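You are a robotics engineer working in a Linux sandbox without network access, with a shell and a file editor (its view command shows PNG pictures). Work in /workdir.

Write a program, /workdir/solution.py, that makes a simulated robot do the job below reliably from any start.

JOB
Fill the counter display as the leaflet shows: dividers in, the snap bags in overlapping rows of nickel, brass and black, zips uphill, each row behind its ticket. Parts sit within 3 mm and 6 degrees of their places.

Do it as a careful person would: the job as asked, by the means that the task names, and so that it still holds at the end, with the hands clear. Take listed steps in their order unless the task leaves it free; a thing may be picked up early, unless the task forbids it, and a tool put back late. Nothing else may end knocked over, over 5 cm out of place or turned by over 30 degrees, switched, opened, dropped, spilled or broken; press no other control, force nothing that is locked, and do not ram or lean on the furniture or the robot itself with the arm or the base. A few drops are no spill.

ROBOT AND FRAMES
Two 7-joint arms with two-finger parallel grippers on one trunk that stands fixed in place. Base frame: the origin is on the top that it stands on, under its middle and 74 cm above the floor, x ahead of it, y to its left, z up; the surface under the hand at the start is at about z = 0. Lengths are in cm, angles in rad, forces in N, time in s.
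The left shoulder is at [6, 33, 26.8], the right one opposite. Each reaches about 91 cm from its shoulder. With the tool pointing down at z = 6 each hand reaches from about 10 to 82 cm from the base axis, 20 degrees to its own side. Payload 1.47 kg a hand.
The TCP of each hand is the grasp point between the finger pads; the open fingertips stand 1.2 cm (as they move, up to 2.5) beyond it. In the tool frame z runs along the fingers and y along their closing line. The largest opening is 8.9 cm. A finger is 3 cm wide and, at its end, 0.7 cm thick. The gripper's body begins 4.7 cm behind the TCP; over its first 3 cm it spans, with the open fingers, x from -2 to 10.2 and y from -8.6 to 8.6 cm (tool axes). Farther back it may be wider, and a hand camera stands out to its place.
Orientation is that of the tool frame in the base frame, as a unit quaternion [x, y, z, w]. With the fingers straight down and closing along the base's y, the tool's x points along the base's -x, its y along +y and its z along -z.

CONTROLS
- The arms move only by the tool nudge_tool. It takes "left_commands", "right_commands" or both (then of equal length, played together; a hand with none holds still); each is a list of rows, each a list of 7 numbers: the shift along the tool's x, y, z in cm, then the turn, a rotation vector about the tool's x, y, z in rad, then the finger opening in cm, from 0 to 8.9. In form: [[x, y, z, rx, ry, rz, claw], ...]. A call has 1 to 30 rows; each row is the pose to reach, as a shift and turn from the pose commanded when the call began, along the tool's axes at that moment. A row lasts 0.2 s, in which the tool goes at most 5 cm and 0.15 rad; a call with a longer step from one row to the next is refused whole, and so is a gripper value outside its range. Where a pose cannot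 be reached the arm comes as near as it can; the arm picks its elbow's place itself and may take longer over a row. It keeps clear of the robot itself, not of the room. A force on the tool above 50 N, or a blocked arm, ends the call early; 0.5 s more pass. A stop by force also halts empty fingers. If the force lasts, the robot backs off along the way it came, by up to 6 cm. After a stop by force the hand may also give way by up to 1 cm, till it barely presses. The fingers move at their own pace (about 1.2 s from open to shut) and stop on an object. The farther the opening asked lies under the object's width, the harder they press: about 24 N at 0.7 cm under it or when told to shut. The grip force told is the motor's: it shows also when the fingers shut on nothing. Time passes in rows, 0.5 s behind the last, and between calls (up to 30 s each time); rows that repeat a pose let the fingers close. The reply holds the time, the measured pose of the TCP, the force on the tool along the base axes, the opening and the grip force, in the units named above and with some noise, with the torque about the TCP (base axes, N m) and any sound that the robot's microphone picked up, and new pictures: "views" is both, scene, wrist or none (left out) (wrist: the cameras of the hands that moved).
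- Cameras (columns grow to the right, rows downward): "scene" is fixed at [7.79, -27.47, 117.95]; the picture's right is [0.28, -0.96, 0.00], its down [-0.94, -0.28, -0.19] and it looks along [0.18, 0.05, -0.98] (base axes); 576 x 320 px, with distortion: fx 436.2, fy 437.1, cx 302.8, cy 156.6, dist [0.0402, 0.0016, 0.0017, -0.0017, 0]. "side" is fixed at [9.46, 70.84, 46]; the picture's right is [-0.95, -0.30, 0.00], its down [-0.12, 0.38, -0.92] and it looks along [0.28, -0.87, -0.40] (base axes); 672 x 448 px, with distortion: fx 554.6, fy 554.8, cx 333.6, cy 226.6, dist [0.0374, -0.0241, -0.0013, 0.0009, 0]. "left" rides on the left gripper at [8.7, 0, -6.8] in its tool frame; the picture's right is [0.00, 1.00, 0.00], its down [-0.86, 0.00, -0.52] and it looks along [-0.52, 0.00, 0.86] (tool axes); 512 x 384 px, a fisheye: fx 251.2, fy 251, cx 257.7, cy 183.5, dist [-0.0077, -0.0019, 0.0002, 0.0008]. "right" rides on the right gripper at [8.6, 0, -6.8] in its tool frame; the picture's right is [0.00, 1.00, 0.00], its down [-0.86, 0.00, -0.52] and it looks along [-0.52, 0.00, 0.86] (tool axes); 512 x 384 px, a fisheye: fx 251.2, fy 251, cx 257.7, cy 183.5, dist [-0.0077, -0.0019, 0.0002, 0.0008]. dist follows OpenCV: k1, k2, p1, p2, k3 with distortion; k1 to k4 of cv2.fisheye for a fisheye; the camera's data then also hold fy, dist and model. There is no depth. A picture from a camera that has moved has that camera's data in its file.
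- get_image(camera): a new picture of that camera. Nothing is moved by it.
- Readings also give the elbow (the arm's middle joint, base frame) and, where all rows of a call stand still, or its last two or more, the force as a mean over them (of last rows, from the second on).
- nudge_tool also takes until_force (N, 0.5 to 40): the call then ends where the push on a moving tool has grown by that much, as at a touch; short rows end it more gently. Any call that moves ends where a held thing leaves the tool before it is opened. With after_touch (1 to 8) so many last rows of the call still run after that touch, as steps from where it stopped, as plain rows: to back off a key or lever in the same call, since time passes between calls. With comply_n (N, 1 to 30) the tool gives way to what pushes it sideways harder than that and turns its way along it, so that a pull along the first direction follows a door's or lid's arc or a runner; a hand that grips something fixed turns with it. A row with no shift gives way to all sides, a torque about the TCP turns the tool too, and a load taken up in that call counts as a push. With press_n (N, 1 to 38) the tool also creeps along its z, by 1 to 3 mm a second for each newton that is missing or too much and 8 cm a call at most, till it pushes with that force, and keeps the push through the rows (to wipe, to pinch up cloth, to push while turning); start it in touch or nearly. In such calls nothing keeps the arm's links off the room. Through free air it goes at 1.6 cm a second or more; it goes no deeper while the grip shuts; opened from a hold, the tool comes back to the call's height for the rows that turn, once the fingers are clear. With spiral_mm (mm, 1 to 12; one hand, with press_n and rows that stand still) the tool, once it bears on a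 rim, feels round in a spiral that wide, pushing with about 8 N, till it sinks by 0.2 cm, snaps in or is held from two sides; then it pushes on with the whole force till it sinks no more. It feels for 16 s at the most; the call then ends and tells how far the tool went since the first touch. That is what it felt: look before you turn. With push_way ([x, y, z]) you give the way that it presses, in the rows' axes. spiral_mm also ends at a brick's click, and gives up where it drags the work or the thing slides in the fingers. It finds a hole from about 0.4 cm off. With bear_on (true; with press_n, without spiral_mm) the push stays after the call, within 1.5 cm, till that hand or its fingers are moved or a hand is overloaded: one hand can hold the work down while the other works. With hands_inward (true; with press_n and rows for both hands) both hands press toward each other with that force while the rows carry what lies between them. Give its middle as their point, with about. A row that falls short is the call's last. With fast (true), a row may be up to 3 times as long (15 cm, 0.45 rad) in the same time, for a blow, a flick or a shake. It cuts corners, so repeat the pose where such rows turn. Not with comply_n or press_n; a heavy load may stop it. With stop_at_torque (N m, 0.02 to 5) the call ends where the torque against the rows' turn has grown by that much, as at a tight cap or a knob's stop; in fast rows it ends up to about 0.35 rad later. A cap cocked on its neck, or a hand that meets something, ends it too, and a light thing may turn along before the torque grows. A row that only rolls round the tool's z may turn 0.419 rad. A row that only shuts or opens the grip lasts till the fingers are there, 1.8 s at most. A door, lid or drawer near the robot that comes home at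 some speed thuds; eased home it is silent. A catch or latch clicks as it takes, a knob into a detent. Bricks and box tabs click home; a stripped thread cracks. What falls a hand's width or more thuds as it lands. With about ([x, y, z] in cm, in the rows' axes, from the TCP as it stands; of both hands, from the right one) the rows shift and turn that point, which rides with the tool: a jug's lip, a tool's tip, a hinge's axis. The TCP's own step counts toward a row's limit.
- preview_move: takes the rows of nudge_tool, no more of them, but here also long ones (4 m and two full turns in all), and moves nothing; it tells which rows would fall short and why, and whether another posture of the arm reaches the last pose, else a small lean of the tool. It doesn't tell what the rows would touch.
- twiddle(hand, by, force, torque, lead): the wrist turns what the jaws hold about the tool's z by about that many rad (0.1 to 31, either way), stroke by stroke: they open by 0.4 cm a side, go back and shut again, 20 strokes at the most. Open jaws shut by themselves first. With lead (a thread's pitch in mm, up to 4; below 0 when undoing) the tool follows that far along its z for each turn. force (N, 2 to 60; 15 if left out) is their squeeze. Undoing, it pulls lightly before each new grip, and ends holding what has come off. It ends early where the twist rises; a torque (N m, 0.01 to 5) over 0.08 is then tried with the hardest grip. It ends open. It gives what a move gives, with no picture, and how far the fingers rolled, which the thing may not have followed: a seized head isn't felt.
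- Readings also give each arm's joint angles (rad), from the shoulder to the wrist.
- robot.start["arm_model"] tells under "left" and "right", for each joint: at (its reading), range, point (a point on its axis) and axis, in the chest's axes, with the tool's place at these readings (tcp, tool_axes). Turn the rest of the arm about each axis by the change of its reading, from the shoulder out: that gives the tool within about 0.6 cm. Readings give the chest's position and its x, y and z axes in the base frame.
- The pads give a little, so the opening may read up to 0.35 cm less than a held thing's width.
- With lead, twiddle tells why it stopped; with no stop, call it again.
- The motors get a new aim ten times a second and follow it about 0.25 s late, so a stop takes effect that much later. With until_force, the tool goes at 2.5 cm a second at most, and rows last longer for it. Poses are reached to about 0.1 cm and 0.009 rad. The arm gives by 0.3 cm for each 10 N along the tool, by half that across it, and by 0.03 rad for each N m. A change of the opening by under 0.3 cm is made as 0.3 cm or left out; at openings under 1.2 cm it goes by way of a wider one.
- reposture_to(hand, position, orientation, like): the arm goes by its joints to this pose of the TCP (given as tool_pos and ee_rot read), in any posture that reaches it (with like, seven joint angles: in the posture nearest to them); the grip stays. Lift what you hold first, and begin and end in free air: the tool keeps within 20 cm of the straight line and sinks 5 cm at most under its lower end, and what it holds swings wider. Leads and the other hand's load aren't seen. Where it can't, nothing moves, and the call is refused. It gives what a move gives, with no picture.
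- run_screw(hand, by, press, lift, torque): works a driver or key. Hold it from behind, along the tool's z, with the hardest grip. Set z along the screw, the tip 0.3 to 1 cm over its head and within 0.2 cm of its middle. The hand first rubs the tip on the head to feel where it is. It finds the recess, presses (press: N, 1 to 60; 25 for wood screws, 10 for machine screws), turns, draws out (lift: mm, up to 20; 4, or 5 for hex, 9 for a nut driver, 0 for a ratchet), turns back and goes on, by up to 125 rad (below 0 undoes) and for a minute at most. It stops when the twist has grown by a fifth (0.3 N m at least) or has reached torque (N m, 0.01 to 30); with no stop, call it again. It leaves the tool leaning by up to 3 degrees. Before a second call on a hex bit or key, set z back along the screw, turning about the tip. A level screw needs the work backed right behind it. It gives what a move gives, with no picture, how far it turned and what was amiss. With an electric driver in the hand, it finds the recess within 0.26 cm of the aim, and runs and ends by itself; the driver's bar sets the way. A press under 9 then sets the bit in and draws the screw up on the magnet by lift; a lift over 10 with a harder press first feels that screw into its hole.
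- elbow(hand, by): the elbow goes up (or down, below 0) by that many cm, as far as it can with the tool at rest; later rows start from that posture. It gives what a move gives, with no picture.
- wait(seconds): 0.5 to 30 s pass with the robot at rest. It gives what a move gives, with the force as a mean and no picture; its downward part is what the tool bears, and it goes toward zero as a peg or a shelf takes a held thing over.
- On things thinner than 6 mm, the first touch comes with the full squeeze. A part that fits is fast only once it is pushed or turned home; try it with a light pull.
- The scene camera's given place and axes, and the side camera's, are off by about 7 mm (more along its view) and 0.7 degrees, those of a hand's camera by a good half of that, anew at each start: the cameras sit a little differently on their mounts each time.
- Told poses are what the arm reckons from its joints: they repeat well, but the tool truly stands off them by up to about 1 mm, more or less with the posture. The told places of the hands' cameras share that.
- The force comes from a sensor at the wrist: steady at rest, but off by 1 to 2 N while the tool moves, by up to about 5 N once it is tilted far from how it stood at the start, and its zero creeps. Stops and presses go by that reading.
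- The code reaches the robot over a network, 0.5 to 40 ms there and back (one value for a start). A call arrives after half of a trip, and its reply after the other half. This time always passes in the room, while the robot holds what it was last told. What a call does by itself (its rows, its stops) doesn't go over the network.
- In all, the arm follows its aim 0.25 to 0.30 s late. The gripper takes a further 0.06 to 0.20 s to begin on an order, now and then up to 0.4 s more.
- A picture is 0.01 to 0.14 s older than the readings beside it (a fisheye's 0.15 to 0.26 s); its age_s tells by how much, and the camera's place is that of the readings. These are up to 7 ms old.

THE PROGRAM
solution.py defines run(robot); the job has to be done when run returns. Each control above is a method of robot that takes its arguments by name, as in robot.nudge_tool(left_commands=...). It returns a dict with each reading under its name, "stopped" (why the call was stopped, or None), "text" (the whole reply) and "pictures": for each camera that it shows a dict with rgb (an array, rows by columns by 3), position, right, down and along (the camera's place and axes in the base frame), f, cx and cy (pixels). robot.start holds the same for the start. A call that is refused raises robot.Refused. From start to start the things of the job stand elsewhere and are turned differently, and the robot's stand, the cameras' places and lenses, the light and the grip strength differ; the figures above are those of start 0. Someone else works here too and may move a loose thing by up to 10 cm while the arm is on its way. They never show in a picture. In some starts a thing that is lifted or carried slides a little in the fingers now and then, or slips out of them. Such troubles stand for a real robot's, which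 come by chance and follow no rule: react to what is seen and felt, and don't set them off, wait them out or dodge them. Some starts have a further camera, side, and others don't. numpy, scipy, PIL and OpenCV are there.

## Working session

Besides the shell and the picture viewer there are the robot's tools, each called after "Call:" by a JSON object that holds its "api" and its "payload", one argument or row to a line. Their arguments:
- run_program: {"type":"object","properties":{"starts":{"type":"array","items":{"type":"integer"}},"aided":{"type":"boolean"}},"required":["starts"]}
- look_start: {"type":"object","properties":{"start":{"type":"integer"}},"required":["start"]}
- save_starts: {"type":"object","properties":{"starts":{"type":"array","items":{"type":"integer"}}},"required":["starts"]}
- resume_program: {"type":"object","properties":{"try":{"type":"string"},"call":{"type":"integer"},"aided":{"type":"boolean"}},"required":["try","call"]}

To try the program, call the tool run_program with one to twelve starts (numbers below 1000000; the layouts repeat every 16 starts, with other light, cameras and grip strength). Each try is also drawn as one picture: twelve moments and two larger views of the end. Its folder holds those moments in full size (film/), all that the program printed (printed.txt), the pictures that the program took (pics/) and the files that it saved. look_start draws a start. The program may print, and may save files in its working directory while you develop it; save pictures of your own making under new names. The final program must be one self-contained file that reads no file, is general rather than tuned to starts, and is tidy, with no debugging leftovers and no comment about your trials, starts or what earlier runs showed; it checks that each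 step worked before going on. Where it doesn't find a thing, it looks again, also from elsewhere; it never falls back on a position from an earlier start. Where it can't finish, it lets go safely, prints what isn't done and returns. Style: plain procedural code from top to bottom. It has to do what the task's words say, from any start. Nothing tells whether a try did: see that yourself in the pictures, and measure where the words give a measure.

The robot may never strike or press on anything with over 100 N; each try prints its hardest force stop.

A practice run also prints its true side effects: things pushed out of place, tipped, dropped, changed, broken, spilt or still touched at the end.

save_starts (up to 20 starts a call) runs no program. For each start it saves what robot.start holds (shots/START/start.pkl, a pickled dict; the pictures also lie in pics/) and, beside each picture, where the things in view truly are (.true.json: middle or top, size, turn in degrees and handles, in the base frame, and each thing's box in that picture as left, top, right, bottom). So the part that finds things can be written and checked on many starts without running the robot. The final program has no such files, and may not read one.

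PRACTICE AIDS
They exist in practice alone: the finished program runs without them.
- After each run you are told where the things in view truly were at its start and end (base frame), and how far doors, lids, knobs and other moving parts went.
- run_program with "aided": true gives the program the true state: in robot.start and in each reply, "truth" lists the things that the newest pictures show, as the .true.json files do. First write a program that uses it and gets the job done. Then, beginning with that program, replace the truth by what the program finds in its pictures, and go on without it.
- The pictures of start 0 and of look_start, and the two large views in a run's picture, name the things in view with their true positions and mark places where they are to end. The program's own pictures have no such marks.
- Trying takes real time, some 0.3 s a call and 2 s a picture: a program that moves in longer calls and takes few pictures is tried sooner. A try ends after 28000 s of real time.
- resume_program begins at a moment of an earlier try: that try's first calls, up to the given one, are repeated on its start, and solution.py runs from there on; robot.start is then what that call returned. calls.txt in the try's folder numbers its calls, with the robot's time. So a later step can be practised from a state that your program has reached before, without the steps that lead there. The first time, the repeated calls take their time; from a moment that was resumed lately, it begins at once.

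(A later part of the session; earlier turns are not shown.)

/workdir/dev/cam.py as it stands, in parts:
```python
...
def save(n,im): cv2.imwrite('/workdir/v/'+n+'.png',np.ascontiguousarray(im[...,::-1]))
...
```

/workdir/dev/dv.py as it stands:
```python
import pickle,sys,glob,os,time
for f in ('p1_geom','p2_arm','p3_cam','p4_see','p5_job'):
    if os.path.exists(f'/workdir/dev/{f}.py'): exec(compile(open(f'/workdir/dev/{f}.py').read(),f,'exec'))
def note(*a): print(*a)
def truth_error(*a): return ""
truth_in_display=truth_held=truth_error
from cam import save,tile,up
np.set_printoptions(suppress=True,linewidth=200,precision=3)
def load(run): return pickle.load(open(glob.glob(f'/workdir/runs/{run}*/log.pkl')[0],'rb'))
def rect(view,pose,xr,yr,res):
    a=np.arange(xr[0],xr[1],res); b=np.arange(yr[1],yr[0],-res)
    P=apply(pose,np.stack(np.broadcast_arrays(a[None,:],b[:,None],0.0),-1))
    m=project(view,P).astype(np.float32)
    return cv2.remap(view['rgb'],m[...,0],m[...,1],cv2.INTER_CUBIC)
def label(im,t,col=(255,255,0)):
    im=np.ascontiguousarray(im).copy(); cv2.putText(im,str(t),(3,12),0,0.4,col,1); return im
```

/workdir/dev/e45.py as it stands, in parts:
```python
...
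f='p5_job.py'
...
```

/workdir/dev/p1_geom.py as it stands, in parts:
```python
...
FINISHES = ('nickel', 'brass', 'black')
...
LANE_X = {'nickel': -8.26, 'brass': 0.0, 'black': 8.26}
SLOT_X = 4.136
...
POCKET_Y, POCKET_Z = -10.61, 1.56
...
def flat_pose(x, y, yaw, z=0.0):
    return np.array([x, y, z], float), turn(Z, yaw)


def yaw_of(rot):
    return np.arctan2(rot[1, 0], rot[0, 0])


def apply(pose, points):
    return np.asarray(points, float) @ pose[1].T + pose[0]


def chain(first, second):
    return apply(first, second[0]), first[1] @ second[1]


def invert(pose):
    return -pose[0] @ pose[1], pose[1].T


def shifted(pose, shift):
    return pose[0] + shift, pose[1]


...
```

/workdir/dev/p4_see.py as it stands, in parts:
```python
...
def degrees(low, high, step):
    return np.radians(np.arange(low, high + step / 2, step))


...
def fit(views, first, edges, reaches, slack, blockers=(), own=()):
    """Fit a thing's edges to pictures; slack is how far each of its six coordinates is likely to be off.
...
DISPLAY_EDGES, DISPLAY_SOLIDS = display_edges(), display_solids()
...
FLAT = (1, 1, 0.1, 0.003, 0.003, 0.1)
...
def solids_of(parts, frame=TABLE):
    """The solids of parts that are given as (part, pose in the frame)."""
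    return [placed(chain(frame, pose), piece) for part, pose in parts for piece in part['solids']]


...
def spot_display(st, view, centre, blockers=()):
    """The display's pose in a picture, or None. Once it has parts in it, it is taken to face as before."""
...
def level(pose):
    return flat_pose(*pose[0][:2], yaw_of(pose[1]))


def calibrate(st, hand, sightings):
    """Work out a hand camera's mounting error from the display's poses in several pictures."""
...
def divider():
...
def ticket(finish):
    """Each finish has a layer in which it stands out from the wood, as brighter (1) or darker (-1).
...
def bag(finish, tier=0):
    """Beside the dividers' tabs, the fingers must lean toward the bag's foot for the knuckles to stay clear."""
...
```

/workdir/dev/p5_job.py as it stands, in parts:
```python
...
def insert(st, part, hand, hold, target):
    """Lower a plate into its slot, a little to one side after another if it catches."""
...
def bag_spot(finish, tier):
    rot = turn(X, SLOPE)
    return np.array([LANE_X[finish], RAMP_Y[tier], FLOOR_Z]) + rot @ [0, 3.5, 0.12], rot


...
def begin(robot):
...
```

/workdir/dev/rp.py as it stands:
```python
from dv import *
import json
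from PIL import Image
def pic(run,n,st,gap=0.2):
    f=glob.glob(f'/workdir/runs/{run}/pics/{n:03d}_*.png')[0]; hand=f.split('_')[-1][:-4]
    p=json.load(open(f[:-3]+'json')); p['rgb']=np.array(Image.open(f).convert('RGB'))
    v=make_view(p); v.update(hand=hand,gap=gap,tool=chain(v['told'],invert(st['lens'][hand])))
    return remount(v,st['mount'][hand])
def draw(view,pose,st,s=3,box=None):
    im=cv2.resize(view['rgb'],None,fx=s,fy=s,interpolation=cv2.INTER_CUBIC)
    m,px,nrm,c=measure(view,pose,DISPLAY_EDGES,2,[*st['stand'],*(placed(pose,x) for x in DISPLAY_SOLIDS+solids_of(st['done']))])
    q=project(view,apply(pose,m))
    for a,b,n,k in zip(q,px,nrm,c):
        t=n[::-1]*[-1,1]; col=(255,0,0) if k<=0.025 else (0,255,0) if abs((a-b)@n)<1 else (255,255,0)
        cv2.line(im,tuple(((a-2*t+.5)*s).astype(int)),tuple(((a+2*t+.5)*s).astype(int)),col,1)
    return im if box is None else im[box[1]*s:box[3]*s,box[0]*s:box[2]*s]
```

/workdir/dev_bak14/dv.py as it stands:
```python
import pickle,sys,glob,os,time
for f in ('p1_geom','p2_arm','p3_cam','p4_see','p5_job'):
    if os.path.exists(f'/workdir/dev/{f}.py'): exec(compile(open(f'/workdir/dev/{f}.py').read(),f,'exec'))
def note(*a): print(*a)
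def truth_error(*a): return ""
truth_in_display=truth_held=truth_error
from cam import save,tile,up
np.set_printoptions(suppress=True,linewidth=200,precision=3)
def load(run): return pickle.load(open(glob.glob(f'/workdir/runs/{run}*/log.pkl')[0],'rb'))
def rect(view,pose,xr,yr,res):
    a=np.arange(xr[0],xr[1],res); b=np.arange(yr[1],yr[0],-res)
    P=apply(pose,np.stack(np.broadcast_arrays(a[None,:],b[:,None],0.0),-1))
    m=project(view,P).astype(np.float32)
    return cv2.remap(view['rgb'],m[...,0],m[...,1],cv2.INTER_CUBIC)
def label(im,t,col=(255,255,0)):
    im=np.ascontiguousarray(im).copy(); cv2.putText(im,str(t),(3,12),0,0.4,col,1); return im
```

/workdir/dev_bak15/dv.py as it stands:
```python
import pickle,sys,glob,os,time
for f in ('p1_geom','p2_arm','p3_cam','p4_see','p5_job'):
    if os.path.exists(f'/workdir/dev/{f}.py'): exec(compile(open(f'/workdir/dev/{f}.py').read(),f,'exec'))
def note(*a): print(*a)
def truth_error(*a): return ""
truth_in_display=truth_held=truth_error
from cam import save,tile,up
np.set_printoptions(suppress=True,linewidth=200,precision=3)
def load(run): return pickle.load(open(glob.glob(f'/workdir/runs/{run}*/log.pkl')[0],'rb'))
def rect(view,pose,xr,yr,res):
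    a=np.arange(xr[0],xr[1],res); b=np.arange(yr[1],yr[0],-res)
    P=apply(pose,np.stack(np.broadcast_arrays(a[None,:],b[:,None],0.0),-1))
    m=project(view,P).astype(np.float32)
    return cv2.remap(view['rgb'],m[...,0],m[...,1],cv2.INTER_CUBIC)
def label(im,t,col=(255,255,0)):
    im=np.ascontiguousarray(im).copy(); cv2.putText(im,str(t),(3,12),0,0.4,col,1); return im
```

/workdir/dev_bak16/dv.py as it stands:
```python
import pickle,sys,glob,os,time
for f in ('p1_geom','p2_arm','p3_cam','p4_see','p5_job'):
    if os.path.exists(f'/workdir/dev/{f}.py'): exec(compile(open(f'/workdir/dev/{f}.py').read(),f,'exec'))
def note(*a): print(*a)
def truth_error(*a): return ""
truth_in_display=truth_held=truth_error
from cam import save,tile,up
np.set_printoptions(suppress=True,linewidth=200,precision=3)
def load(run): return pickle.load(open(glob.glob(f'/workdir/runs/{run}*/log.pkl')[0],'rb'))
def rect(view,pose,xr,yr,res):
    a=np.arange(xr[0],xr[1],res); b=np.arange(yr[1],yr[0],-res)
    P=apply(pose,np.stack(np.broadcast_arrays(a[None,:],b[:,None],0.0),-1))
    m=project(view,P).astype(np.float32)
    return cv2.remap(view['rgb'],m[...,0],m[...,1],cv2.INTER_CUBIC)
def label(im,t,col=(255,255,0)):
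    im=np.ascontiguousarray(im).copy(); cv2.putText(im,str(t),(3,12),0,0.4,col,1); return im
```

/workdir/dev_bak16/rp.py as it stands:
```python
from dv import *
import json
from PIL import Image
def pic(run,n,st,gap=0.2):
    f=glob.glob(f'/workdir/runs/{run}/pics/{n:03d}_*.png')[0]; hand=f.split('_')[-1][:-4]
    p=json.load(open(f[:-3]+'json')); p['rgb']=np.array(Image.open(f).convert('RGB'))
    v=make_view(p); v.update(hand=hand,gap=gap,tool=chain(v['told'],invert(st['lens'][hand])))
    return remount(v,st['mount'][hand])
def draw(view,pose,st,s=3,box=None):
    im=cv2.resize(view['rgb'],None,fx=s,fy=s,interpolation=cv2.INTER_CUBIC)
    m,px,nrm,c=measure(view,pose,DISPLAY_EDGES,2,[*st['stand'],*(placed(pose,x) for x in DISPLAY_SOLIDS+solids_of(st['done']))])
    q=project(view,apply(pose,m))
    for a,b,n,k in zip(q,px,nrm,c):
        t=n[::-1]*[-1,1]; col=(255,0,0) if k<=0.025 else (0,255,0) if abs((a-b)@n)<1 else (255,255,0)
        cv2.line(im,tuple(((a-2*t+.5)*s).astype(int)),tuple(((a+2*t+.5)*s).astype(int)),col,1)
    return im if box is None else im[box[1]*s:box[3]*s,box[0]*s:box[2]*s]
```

View /workdir/v/a.png

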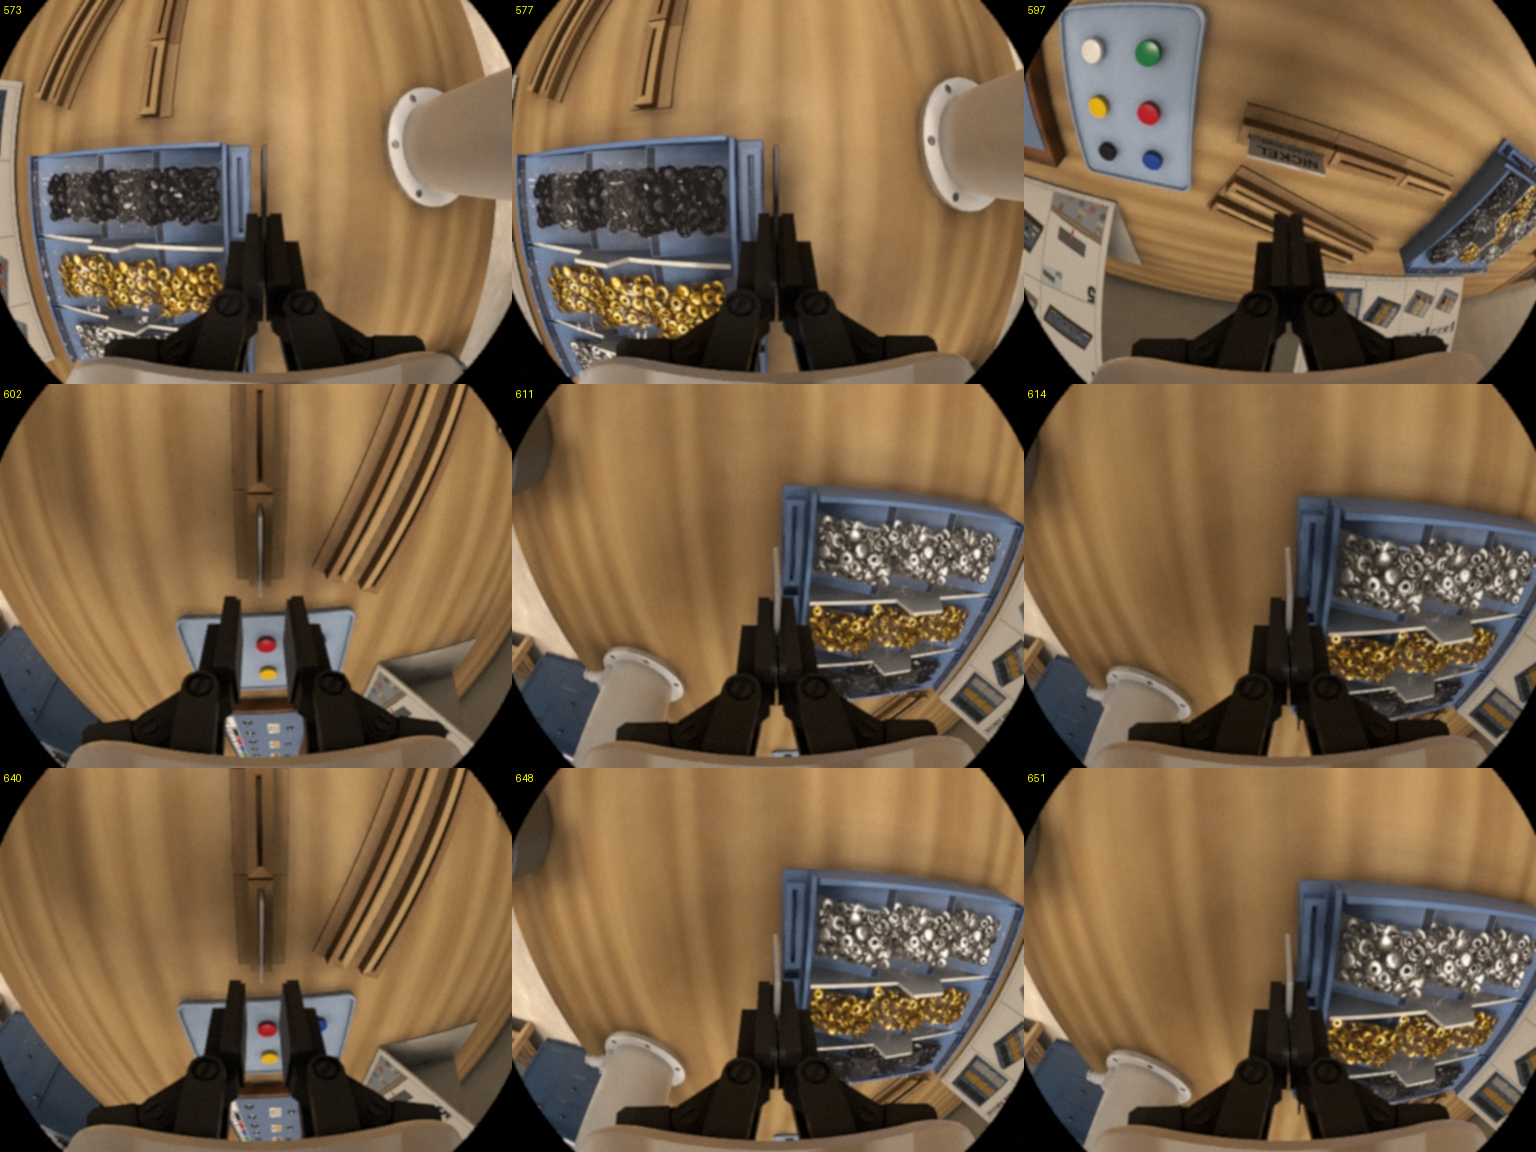

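Call:
{"api": "save_starts", "payload": {
  "starts": [232,236,239,240]
}}

```text
shots/232: start.pkl, pics/000_scene.true.json, pics/000_right.true.json, pics/000_left.true.json, pics/000_side.true.json
shots/236: start.pkl, pics/000_scene.true.json, pics/000_right.true.json, pics/000_left.true.json, pics/000_side.true.json
shots/239: start.pkl, pics/000_scene.true.json, pics/000_right.true.json, pics/000_left.true.json, pics/000_side.true.json
shots/240: start.pkl, pics/000_scene.true.json, pics/000_right.true.json, pics/000_left.true.json, pics/000_side.true.json
```

```bash
cd /workdir/dev; sed -n '/^def measure/,/^def calibrate/p' p4_see.py; sed -n '/^def calibrate/,/^def /p' p4_see.py | head -24; grep -n "^DISPLAY_EDGES" -A16 p4_see.py | head -40
```

```text
def measure(view, pose, edges, reach, blockers):
    """Where a picture shows the edges: their middles, the pixels found, the pixel normals and the contrasts."""
    middle, eye = (edges[:, :3] + edges[:, 3:6]) / 2, view['camera'][0]
    facing = (((apply(invert(pose), eye) - middle) * edges[:, 9:12]).sum(1) > 1.3) | ~edges[:, 9:12].any(1)
    points = apply(pose, np.linspace(edges[:, :3], edges[:, 3:6], 7, axis=1))
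    line = project(view, points)
    seen = (sample(open_pixels(view), line) > 0.99) & ~hidden(eye, points, blockers)
    along = line[:, -1] - line[:, 0]
    length = np.linalg.norm(along, axis=1)
    normal = along[:, ::-1] * [-1, 1] / (length[:, None] + 1e-9)
    scale = ((project(view, apply(pose, middle + 0.1 * edges[:, 6:9])) - line[:, 3]) * normal).sum(1) / 0.1
    use = facing & seen[:, 1:-1].all(1) & (length > 0.8) & (np.abs(scale) > 2.5)
    if not use.any():
        return np.zeros((0, 3)), np.zeros((0, 2)), np.zeros((0, 2)), np.zeros(0)
    line, normal = line[use], (normal * np.sign(scale)[:, None])[use]
    used, layer = np.unique(edges[use, 12].astype(int), return_inverse=True)
    band, index = edges[use, 13], np.arange(use.sum())
    half, steps = np.maximum(np.abs(scale[use] * band), 0.9), np.arange(-reach, reach + 0.01, 0.25)
    image = np.dstack(layers(view)[used])

    def rise_at(offset, sign):
        ends = []
        for side in (1, -1):
            spots = line[:, :, None] + (steps + offset[:, None] + side)[:, None, :, None] * normal[:, None, None]
            spots = spots.astype(np.float32).reshape(len(index), -1, 2)
            values = cv2.remap(image, spots[..., 0], spots[..., 1], cv2.INTER_CUBIC, borderMode=cv2.BORDER_REPLICATE)
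            ends.append(values.reshape(len(index), 7, len(steps), -1).mean(1))
        return sign[:, None] * (ends[0] - ends[1])[index, :, layer]

    stripe = (rise_at(half, np.sign(band)) + rise_at(-half, -np.sign(band))) / 2
    response = np.where(band[:, None] == 0, rise_at(0 * half, np.ones(len(index))), stripe)
    top = np.argmax(response, 1)
    k = np.clip(top, 1, len(steps) - 2)
    before, peak, after = (response[index, k + d] for d in (-1, 0, 1))
    offset = steps[k] + 0.25 * np.clip((before - after) / (2 * (before - 2 * peak + after) - 1e-9), -1, 1)
    return middle[use], line[:, 3] + offset[:, None] * normal, normal, np.where(top == k, peak, 0)


def fit(views, first, edges, reaches, slack, blockers=(), own=()):
    """Fit a thing's edges to pictures; slack is how far each of its six coordinates is likely to be off.

    Returns the pose, the share of the edges in sight that agree with it, and their number."""
    values, slack, pose = np.zeros(6), np.array(slack, float), first

    def misses(values):
        pose = chain(first, (values[:3], rotmat(values[3:])))
        return pose, np.concatenate([((project(view, apply(pose, middle)) - pixel) * normal).sum(1)
                                     for view, (middle, pixel, normal, _) in zip(views, found)])

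    def cost(values):
        miss = misses(values)[1][strong] / width
        return np.r_[np.sign(miss) * np.sqrt(np.log1p(miss ** 2)) * max(width / 0.3, 1), values / slack]

    for reach in reaches:
        found = [measure(view, pose, edges, reach, [*blockers, *(placed(pose, s) for s in own)]) for view in views]
        strong, width = np.concatenate([f[3] for f in found]) > 0.025, reach / 5
        if strong.sum() < 3:
            return pose, 0.0, 0
        values = least_squares(cost, values, x_scale=slack, max_nfev=10).x
        pose, miss = misses(values)
    agree = strong & (np.abs(miss) < 1)
    return pose, agree.mean(), int(agree.sum())


# ---------------------------------------------------------------- the display and the leaflets

def ramp_z(tier, y):
    return FLOOR_Z + (y - RAMP_Y[tier]) * np.tan(SLOPE)


def display_edges():
    rows = []
    for side in (-1, 1):
        x = side * SLOT_X
        for tier, (near, far, pieces) in enumerate([(-7, -3.9, 3), (-1.2, 1.9, 3), (4.6, 10.2, 5)]):
            rows.append(edge([x, near, ramp_z(tier, near)], [x, far, ramp_z(tier, far)], X, LIGHT, pieces, 0.205))
        rows.append(edge([side * 12.56, -9, 3.32], [side * 12.56, 8, 3.32], -side * X, HAZE, 10, 0, -side * X))
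    for x in LANE_X.values():
        for tier, y in enumerate(STRIP_Y):
            z = ramp_z(tier, y)
            rows.append(edge([x - 3.3, y, z], [x + 3.3, y, z], [0, -0.93, -0.37], LIGHT, 4))
        mouth = np.array([x, POCKET_Y, POCKET_Z])
        rows.append(edge(mouth - 2.6 * X, mouth + 2.6 * X, Y, LIGHT, 4, 0.24))
        rows.append(edge(mouth + [-3.2, -0.68, 0], mouth + [3.2, -0.68, 0], Y, HAZE, 4, 0, 5 * Y))
        for end in (-X, X):
            rows.append(edge(mouth + 3.11 * end - 0.12 * Y, mouth + 3.11 * end + 0.12 * Y, end, LIGHT, 1))
            rows.append(edge(mouth + 3.57 * end - 0.5 * Y, mouth + 3.57 * end + 0.5 * Y, -end, LIGHT, 1, 0, end / 3))
    rows.append(edge([-12, 11.38, 4.51], [12, 11.38, 4.51], -Y, HAZE, 12, 0, -Y))
    rows.append(edge([-12, -11.35, 0], [12, -11.35, 0], Z, HAZE, 12, 0, -Y))
    return np.vstack(rows)


def display_solids():
    boxes = [((-12.45, 12.45), (-11.3, 11.3), (0, 0.35)), ((-12.45, 12.45), (11.1, 11.3), (0, 4.45)),
             ((-12.45, 12.45), (-9.5, -9.3), (0, 2.6)), ((-12.45, -12.25), (-9.5, 11.3), (0, 3.25)),
             ((12.25, 12.45), (-9.5, 11.3), (0, 3.25))]
    ramps = [[[x, y, z] for x in (-12.2, 12.2) for y in RAMP_Y[k:k + 2] for z in (0, ramp_z(k, y) - 0.05)]
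             for k in range(3)]
    return [solid(corners(*box)) for box in boxes] + [solid(np.array(points)) for points in ramps]


DISPLAY_EDGES, DISPLAY_SOLIDS = display_edges(), display_solids()
DISPLAY_PATTERN = pattern((outline(11.7, 10.4, 3.0, 2.0), BLUE, 1), (outline(13.6, 12.4, 3.0, 2.0), BLUE, -1))
LEAFLET = solid(np.array([[x, y, z] for x in (-22.5, 22.5) for y, z in ((-10.7, 0), (4.5, 27.5), (10, 0))]))
LEAFLET_PATTERN = pattern(
    (corners(np.linspace(-20, 20, 15), (-8.8,), (0.5,)), WOOD, -0.4),
    (np.array([[x, -9.4 + 0.553 * z, z] for x in (-20, -10, 0, 10, 20) for z in (4, 9, 16, 24)]), WOOD, -0.6),
    (corners(np.linspace(-20, 20, 15), (-10.8,), (0.5,)), WOOD, 0.6),
    (np.array([[x, -9.4 + 0.553 * z, z] for x in (-22.2, 22.2) for z in (0.5, 4, 9)]), WOOD, 0.4))
FLAT = (1, 1, 0.1, 0.003, 0.003, 0.1)
FREE = (1, 1, 0.5, 0.02, 0.02, 0.1)


def solids_of(parts, frame=TABLE):
    """The solids of parts that are given as (part, pose in the frame)."""
    return [placed(chain(frame, pose), piece) for part, pose in parts for piece in part['solids']]


def fit_display(st, view, guess, reaches, slack=FLAT, blockers=()):
    """The display's pose and how well it agrees with the picture."""
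    pose, share, count = fit([view], guess, DISPLAY_EDGES, reaches, slack, [*st['stand'], *blockers],
                             DISPLAY_SOLIDS + solids_of(st['done']))
    return pose, share if count >= 12 else 0.0


def spot_display(st, view, centre, blockers=()):
    """The display's pose in a picture, or None. Once it has parts in it, it is taken to face as before."""
    found = search([view], DISPLAY_PATTERN, flat_pose(*centre[:2], 0), 16, 0.3, degrees(0, 178, 2), (), 3, 1.5)
    reach = np.clip(250 / np.linalg.norm(view['camera'][0] - centre), 6, 12)
    rounds = [[turned(rough, k * np.pi / 2) for k in range(4)] for score, rough in found if score > 0.3]
    for roughs in rounds + [[st['display']]] * bool(st['display']):
        fits = [fit_display(st, view, rough, (reach, reach, 4, 2), FREE, blockers) for rough in roughs
                if not st['done'] or rough[1][:, 1] @ st['display'][1][:, 1] > 0.5]
        pose, share = max(fits, key=lambda f: f[1])
        if share > 0.7:
            return pose
    return None


def level(pose):
    return flat_pose(*pose[0][:2], yaw_of(pose[1]))


def calibrate(st, hand, sightings):
def calibrate(st, hand, sightings):
    """Work out a hand camera's mounting error from the display's poses in several pictures."""
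    seen = [(view['told'], chain(invert(view['camera']), pose)) for view, pose in sightings]

    def misses(values):
        mount, display = (values[:3], rotmat(values[3:6])), invert(flat_pose(*values[6:]))
        gaps = [chain(display, chain(chain(told, mount), local)) for told, local in seen]
        return np.concatenate([values[:3] / 0.3, values[3:6] / 0.006, values[9:] / 0.05]
                              + [np.r_[shift / 0.06, rotvec(rot) / 0.003] for shift, rot in gaps])

    last = sightings[-1][1]
    values = least_squares(misses, np.r_[np.zeros(6), last[0][:2], yaw_of(last[1]), 0], loss='soft_l1', f_scale=3).x
    st['mount'][hand], st['display'] = values[:6], flat_pose(*values[6:9])


# ---------------------------------------------------------------- the parts

COLOUR = {'nickel': GREY, 'brass': YELLOW, 'black': GREY}
PILE_INSIDE = np.r_[outline(1.9, 2.5, 1.0, 0.8), outline(0.9, 1.3, 1.0, 1.2)]
PILE_AROUND = outline(2.9, 3.5, 1.0, 0.8)
PILE_RIM = {colour: pattern(*[(outline(2.3 + d, 2.93 + d, 0.9, 0.3), colour, -0.5 * np.sign(d))
                              for d in (-0.3, -0.12, 0.12, 0.3)]) for colour in (GREY, YELLOW)}
FLAP_INSIDE = np.r_[corners(np.linspace(-2, 2, 11), (4.8,), (0.9,)), corners((-2.2, 2.2), np.r_[3.5:4.8:5j], (0.9,))]
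FLAP_AROUND = np.r_[corners(np.linspace(-2, 2, 11), (5.6,), (0.9,)), corners((-2.95, 2.95), np.r_[3.5:4.8:5j], (0.9,))]
239:DISPLAY_EDGES, DISPLAY_SOLIDS = display_edges(), display_solids()
240-DISPLAY_PATTERN = pattern((outline(11.7, 10.4, 3.0, 2.0), BLUE, 1), (outline(13.6, 12.4, 3.0, 2.0), BLUE, -1))
241-LEAFLET = solid(np.array([[x, y, z] for x in (-22.5, 22.5) for y, z in ((-10.7, 0), (4.5, 27.5), (10, 0))]))
242-LEAFLET_PATTERN = pattern(
243-    (corners(np.linspace(-20, 20, 15), (-8.8,), (0.5,)), WOOD, -0.4),
244-    (np.array([[x, -9.4 + 0.553 * z, z] for x in (-20, -10, 0, 10, 20) for z in (4, 9, 16, 24)]), WOOD, -0.6),
245-    (corners(np.linspace(-20, 20, 15), (-10.8,), (0.5,)), WOOD, 0.6),
246-    (np.array([[x, -9.4 + 0.553 * z, z] for x in (-22.2, 22.2) for z in (0.5, 4, 9)]), WOOD, 0.4))
247-FLAT = (1, 1, 0.1, 0.003, 0.003, 0.1)
248-FREE = (1, 1, 0.5, 0.02, 0.02, 0.1)
249-
250-
251-def solids_of(parts, frame=TABLE):
252-    """The solids of parts that are given as (part, pose in the frame)."""
253-    return [placed(chain(frame, pose), piece) for part, pose in parts for piece in part['solids']]
254-
255-
```

```bash
cd /workdir/dev; cat >> rp.py <<'E'
def rebuild(run,start,hand='right'):
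    """st of a final-build run: lens from the saved start, mount from the calibration pictures"""
    import dv; old=dv.note; dv.note=lambda *a:0
    R=type('R',(),{})(); R.start=pickle.load(open(f'/workdir/shots/{start}/start.pkl','rb')); st=begin(R)
    ns=sorted(int(f.split('/')[-1].split('_')[0]) for f in glob.glob(f'/workdir/runs/{run}/pics/*_{hand}.png'))
    ns=[n for n in ns if n>0]
    v=pic(run,ns[0],st,8.9); pose=spot_display(st,v,np.array([32,-20.,0])); st['display']=level(pose)
    S=[]
    for n in ns[3:7]:
        v=pic(run,n,st,8.9); S.append((v,spot_display(st,v,st['display'][0])))
    calibrate(st,hand,[s for s in S if s[1]]); dv.note=old
    return st,ns
def all_done():
    D=[(divider(),flat_pose(x,0.9,np.pi/2,0.2)) for x in (-SLOT_X,SLOT_X)]
    D+=[(bag(f,t),bag_spot(f,t)) for t in (2,1,0) for f in FINISHES]
    return D+[(ticket(f),flat_pose(LANE_X[f],POCKET_Y,0,0.2)) for f in ('brass','black','nickel')]
E
cat > /tmp/r232.py <<'E'
import sys; sys.path.insert(0,'/workdir/dev')
from rp import *
import dv
run='058_start232'
st,ns=rebuild(run,232); print(st['display'][0],np.degrees(yaw_of(st['display'][1])),st['mount']['right'])
st['done']=all_done()[:13]; part=ticket('nickel'); D=st['display']; ims=[]
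for n in (611,614,648,651):
    v=pic(run,n,st,0.2)
    hold=min((invert(g) for _,g in part['grips']),key=lambda h:abs(chain(v['tool'],h)[1][2,0]))
    B=solids_of([(part,hold)],v['tool'])
    print(n,apply(invert(D),v['tool'][0]))
    for y,r in ((0,(3,2)),(0,(7,4,2)),(-.5,(7,4,2)),(.5,(7,4,2)),(-1,(7,4,2)),(1,(7,4,2))):
        p,s,c=fit([v],shifted(D,y*D[1][:,1]),DISPLAY_EDGES,r,FLAT,[*st['stand'],*B],DISPLAY_SOLIDS+solids_of(st['done']))
        print('   ',y,r,chain(invert(D),p)[0].round(2),round(s,2),c)
    if n<620: ims.append(draw(v,D,st,3,(230,80,512,340)))
Image.fromarray(np.hstack(ims)).save('/workdir/v/a.png')
E
python /tmp/r232.py
```

```text
[ 36.621 -20.834   0.   ] -91.21456994927847 [-0.235  0.209  0.583  0.001 -0.     0.001]
611 [ -8.123 -11.988  12.142]
    0 (3, 2) [0.08 0.11 0.08] 1.0 28
    0 (7, 4, 2) [0.09 0.11 0.08] 1.0 28
    -0.5 (7, 4, 2) [0.09 0.1  0.08] 1.0 28
    0.5 (7, 4, 2) [ 2.12  0.92 -0.29] 0.89 25
    -1 (7, 4, 2) [0.18 0.06 0.12] 0.86 19
    1 (7, 4, 2) [-1.22  0.98 -0.39] 0.89 24
614 [ -8.081 -12.009   8.743]
    0 (3, 2) [-0.14  0.17  0.17] 0.79 11
    0 (7, 4, 2) [-0.18  0.2   0.15] 0.79 11
    -0.5 (7, 4, 2) [-0.19  0.22  0.15] 0.79 11
    0.5 (7, 4, 2) [-0.15  0.17  0.17] 0.79 11
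    -1 (7, 4, 2) [0.06 0.55 0.06] 0.57 8
    1 (7, 4, 2) [-0.01  1.06 -0.13] 0.62 10
648 [ -8.087 -12.045  12.203]
    0 (3, 2) [0.06 0.06 0.1 ] 0.96 27
    0 (7, 4, 2) [0.06 0.06 0.1 ] 0.96 27
    -0.5 (7, 4, 2) [0.06 0.06 0.1 ] 0.96 27
    0.5 (7, 4, 2) [ 2.11  0.91 -0.29] 0.89 25
    -1 (7, 4, 2) [0.19 0.07 0.1 ] 0.87 20
    1 (7, 4, 2) [-1.24  0.94 -0.37] 0.92 24
651 [ -8.05  -12.115   8.722]
    0 (3, 2) [-0.01  0.17  0.17] 0.79 11
    0 (7, 4, 2) [-0.02  0.15  0.19] 0.85 11
    -0.5 (7, 4, 2) [ 0.27 -0.31  0.26] 0.6 9
    0.5 (7, 4, 2) [-0.02  0.16  0.19] 0.77 10
    -1 (7, 4, 2) [-0.04  0.24  0.14] 0.71 10
    1 (7, 4, 2) [-0.43  1.04 -0.13] 0.71 10
```

View /workdir/v/a.png

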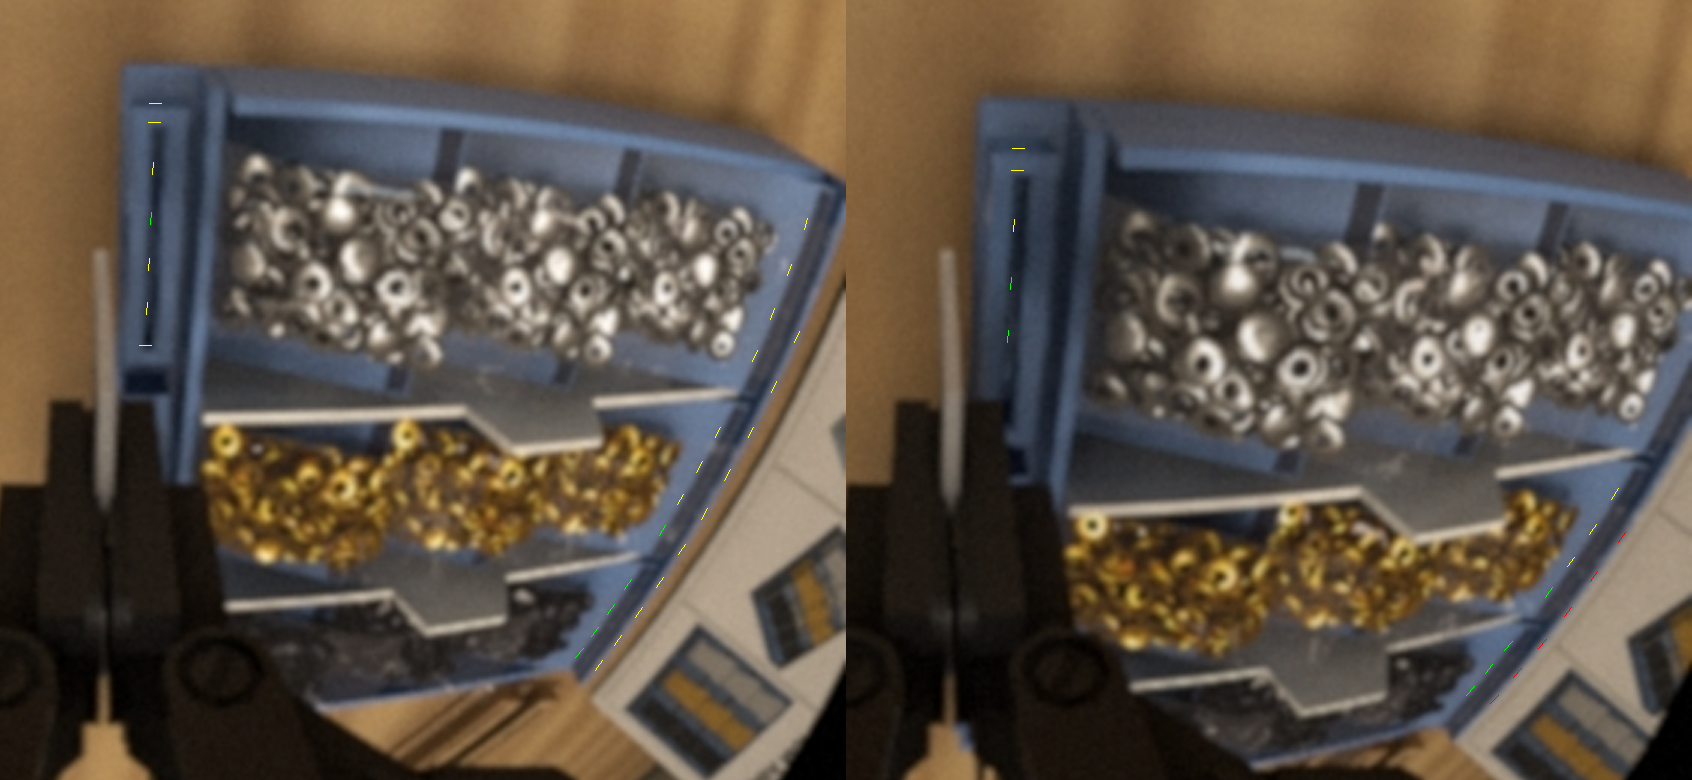

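```bash
cd /workdir; cmp solution.py final_v3.py && echo same; wc -l solution.py; ls dev; grep -n "def hover" -A70 dev/p5_job.py
```

```text
same
1912 solution.py
a1.py
a10.py
a11.py
a2.py
a3.py
a4.py
a5.py
a50.py
a51.py
a52.py
a53.py
a54.py
a55.py
a56.py
a57.py
a6.py
a7.py
a8.py
a9.py
build.sh
cal8.pkl
cam.py
cases.py
chk.py
dbg.py
dv.py
e1.py
e10.py
e11.py
e12.py
e13.py
e14.py
e15.py
e2.py
e20.py
e21.py
e22.py
e23.py
e24.py
e25.py
e26.py
e27.py
e28.py
e29.py
e3.py
e30.py
e31.py
e32.py
e33.py
e34.py
e35.py
e36.py
e37.py
e38.py
e4.py
e40.py
e41.py
e42.py
e43.py
e44.py
e45.py
e5.py
e6.py
e7.py
e8.py
e9.py
ed.py
edgefit.py
evb.py
evt.py
fake.py
fit8.pkl
fitdisp.py
kin.py
lint.py
mkset.py
p1_geom.py
p2_arm.py
p3_cam.py
p4_see.py
p5_job.py
pics.py
rb.sh
rec.sh
rep.sh
rp.py
sh.sh
t1.py
t10.py
t11.py
t12.py
t2.py
t20.py
t21.py
t22.py
t23.py
t24.py
t25.py
t26.py
t27.py
t28.py
t29.py
t3.py
t30.py
t31.py
t4.py
t40.py
t41.py
t42.py
t43.py
t44.py
t45.py
t46.py
t47.py
t48.py
t49.py
t5.py
t50.py
t51.py
t52.py
t53.py
t54.py
t6.py
t60.py
t61.py
t62.py
t7.py
t8.py
t9.py
t_a.py
t_b.py
t_c.py
t_map.py
t_off.py
x1.py
x2.py
x3.py
x_case.py
x_data.py
x_drop.py
x_ov.py
x_pinch.py
x_rec.py
x_res.py
x_tk.py
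x_tmp.py
xbase.py
343:def hover(st, part, hand, hold, target, heights=()):
344-    """Picture a part over its target, also from the lower heights. Returns the tool's pose at the target."""
345-    heights, seen, at = list(heights), hold, chain(chain(st['display'], target), invert(hold))
346-    for round_number in range(len(heights) + 4):
347-        over, here = shifted(at, st['display'][1] @ [0, part['aside'], 0]), st['aim'][hand]
348-        if clearance(apply(over, hand_points(0.0)), st['stand']) < 0.5:
349-            over = at
350-        if apart(over[0], here[0]) > 1.8 or np.linalg.norm(rotvec(at[1].T @ here[1])) > 0.1:
351-            rise(st, hand, at[0][2] + HOVER)
352-            approach(st, hand, at, reach_for(st, hand, at, part['release'], 0), over[0] - at[0])
353-        elif heights:
354-            slide(st, hand, shifted(over, heights.pop(0) * Z), 1.5)
355-        elif round_number:
356-            return at
357-        view = snap(st, hand)
358-        seen = (part['kind'] != 'bag' and held_pose(part, view, hold)) or seen
359-        if not track_display(st, view, solids_of([(part, seen)], view['tool']), 0.5 if part['kind'] == 'bag' else 1.0):
360-            raise Setback('the display is out of sight')
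361-        seat = apply(st['display'], target[0]), level(st['display'])[1] @ target[1]
362-        at = chain(seat, invert(seen))
363-    raise Setback('the display keeps moving')
364-
365-
366-def touching(pose, height):
367-    """The pose, raised or lowered so that the shut fingertips end at this height."""
368-    return shifted(pose, (height - apply(pose, hand_points(0.0))[:, 2].min()) * Z)
369-
370-
371-def press_top(st, part, hand, spot, force):
372-    """Press on the middle of a plate's top, from above it. Returns how far the plate stands too high.
373-
374-    A ticket that hangs on its pocket's end by a corner is rubbed along the slot till it drops in."""
375-    top, seat = touching(st['aim'][hand], spot[0][2] + part['top']), chain(st['display'], spot)
376-    along, across = seat[1].T[:2]
377-    points = apply(top, hand_points(0.0))
378-    middle = shifted(top, along * (along @ (seat[0] - points[points[:, 2] < points[:, 2].min() + 0.05].mean(0))))
379-    top = middle if can_slide(st, hand, middle) else top
380-    outward = 0.35 * across * np.sign(across @ (top[0] - st['arms'][hand]['base']))
381-    set_gap(st, hand, 0.0)
382-    for aside in (outward, -outward):
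383-        slide(st, hand, shifted(top, aside + 1.6 * Z), 1.0)
384-        high = lower(st, hand, shifted(top, aside - 0.8 * Z), force) - 0.8
385-        note('  stands high by %.2f' % high, top is middle)  #dbg
386-        for rub in (0.45, -0.9):
387-            if part['kind'] == 'ticket' and high > 0.3:
388-                slide(st, hand, shifted(st['aim'][hand], rub * along), 0.08, press_n=4, push_way=downward(st, hand))
389-                st['aim'][hand] = pose_now(st, hand)
390-                high = st['aim'][hand][0][2] - top[0][2]
391-                note('  rubbed, high by %.2f' % high)  #dbg
392-        rise(st, hand, top[0][2] + 2.0 + max(high, 0), 1.0)
393-        if high > -0.45:
394-            break
395-    return high
396-
397-
398-def press_home(st, part, hand, target):
399-    """Let go of a plate and press on its top. Returns how far it stands too high."""
400-    here = st['aim'][hand]
401-    rise(st, hand, min(touching(here, WALL_Z)[0][2], here[0][2] + 0.5), 0.3)
402-    st['load'] = None
403-    set_gap(st, hand, part['release'])
404-    rise(st, hand, touching(here, target[0][2] + part['top'])[0][2] + 1.6, 1.0)
405-    high = press_top(st, part, hand, target, 4)
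406-    if high < -0.45:
407-        st['dropped'] = flat_pose(*here[0][:2], 0)
408-        raise Setback(f"the {part['name']} has fallen over")
409-    return high
410-
411-
412-def insert(st, part, hand, hold, target):
413-    """Lower a plate into its slot, a little to one side after another if it catches."""
```

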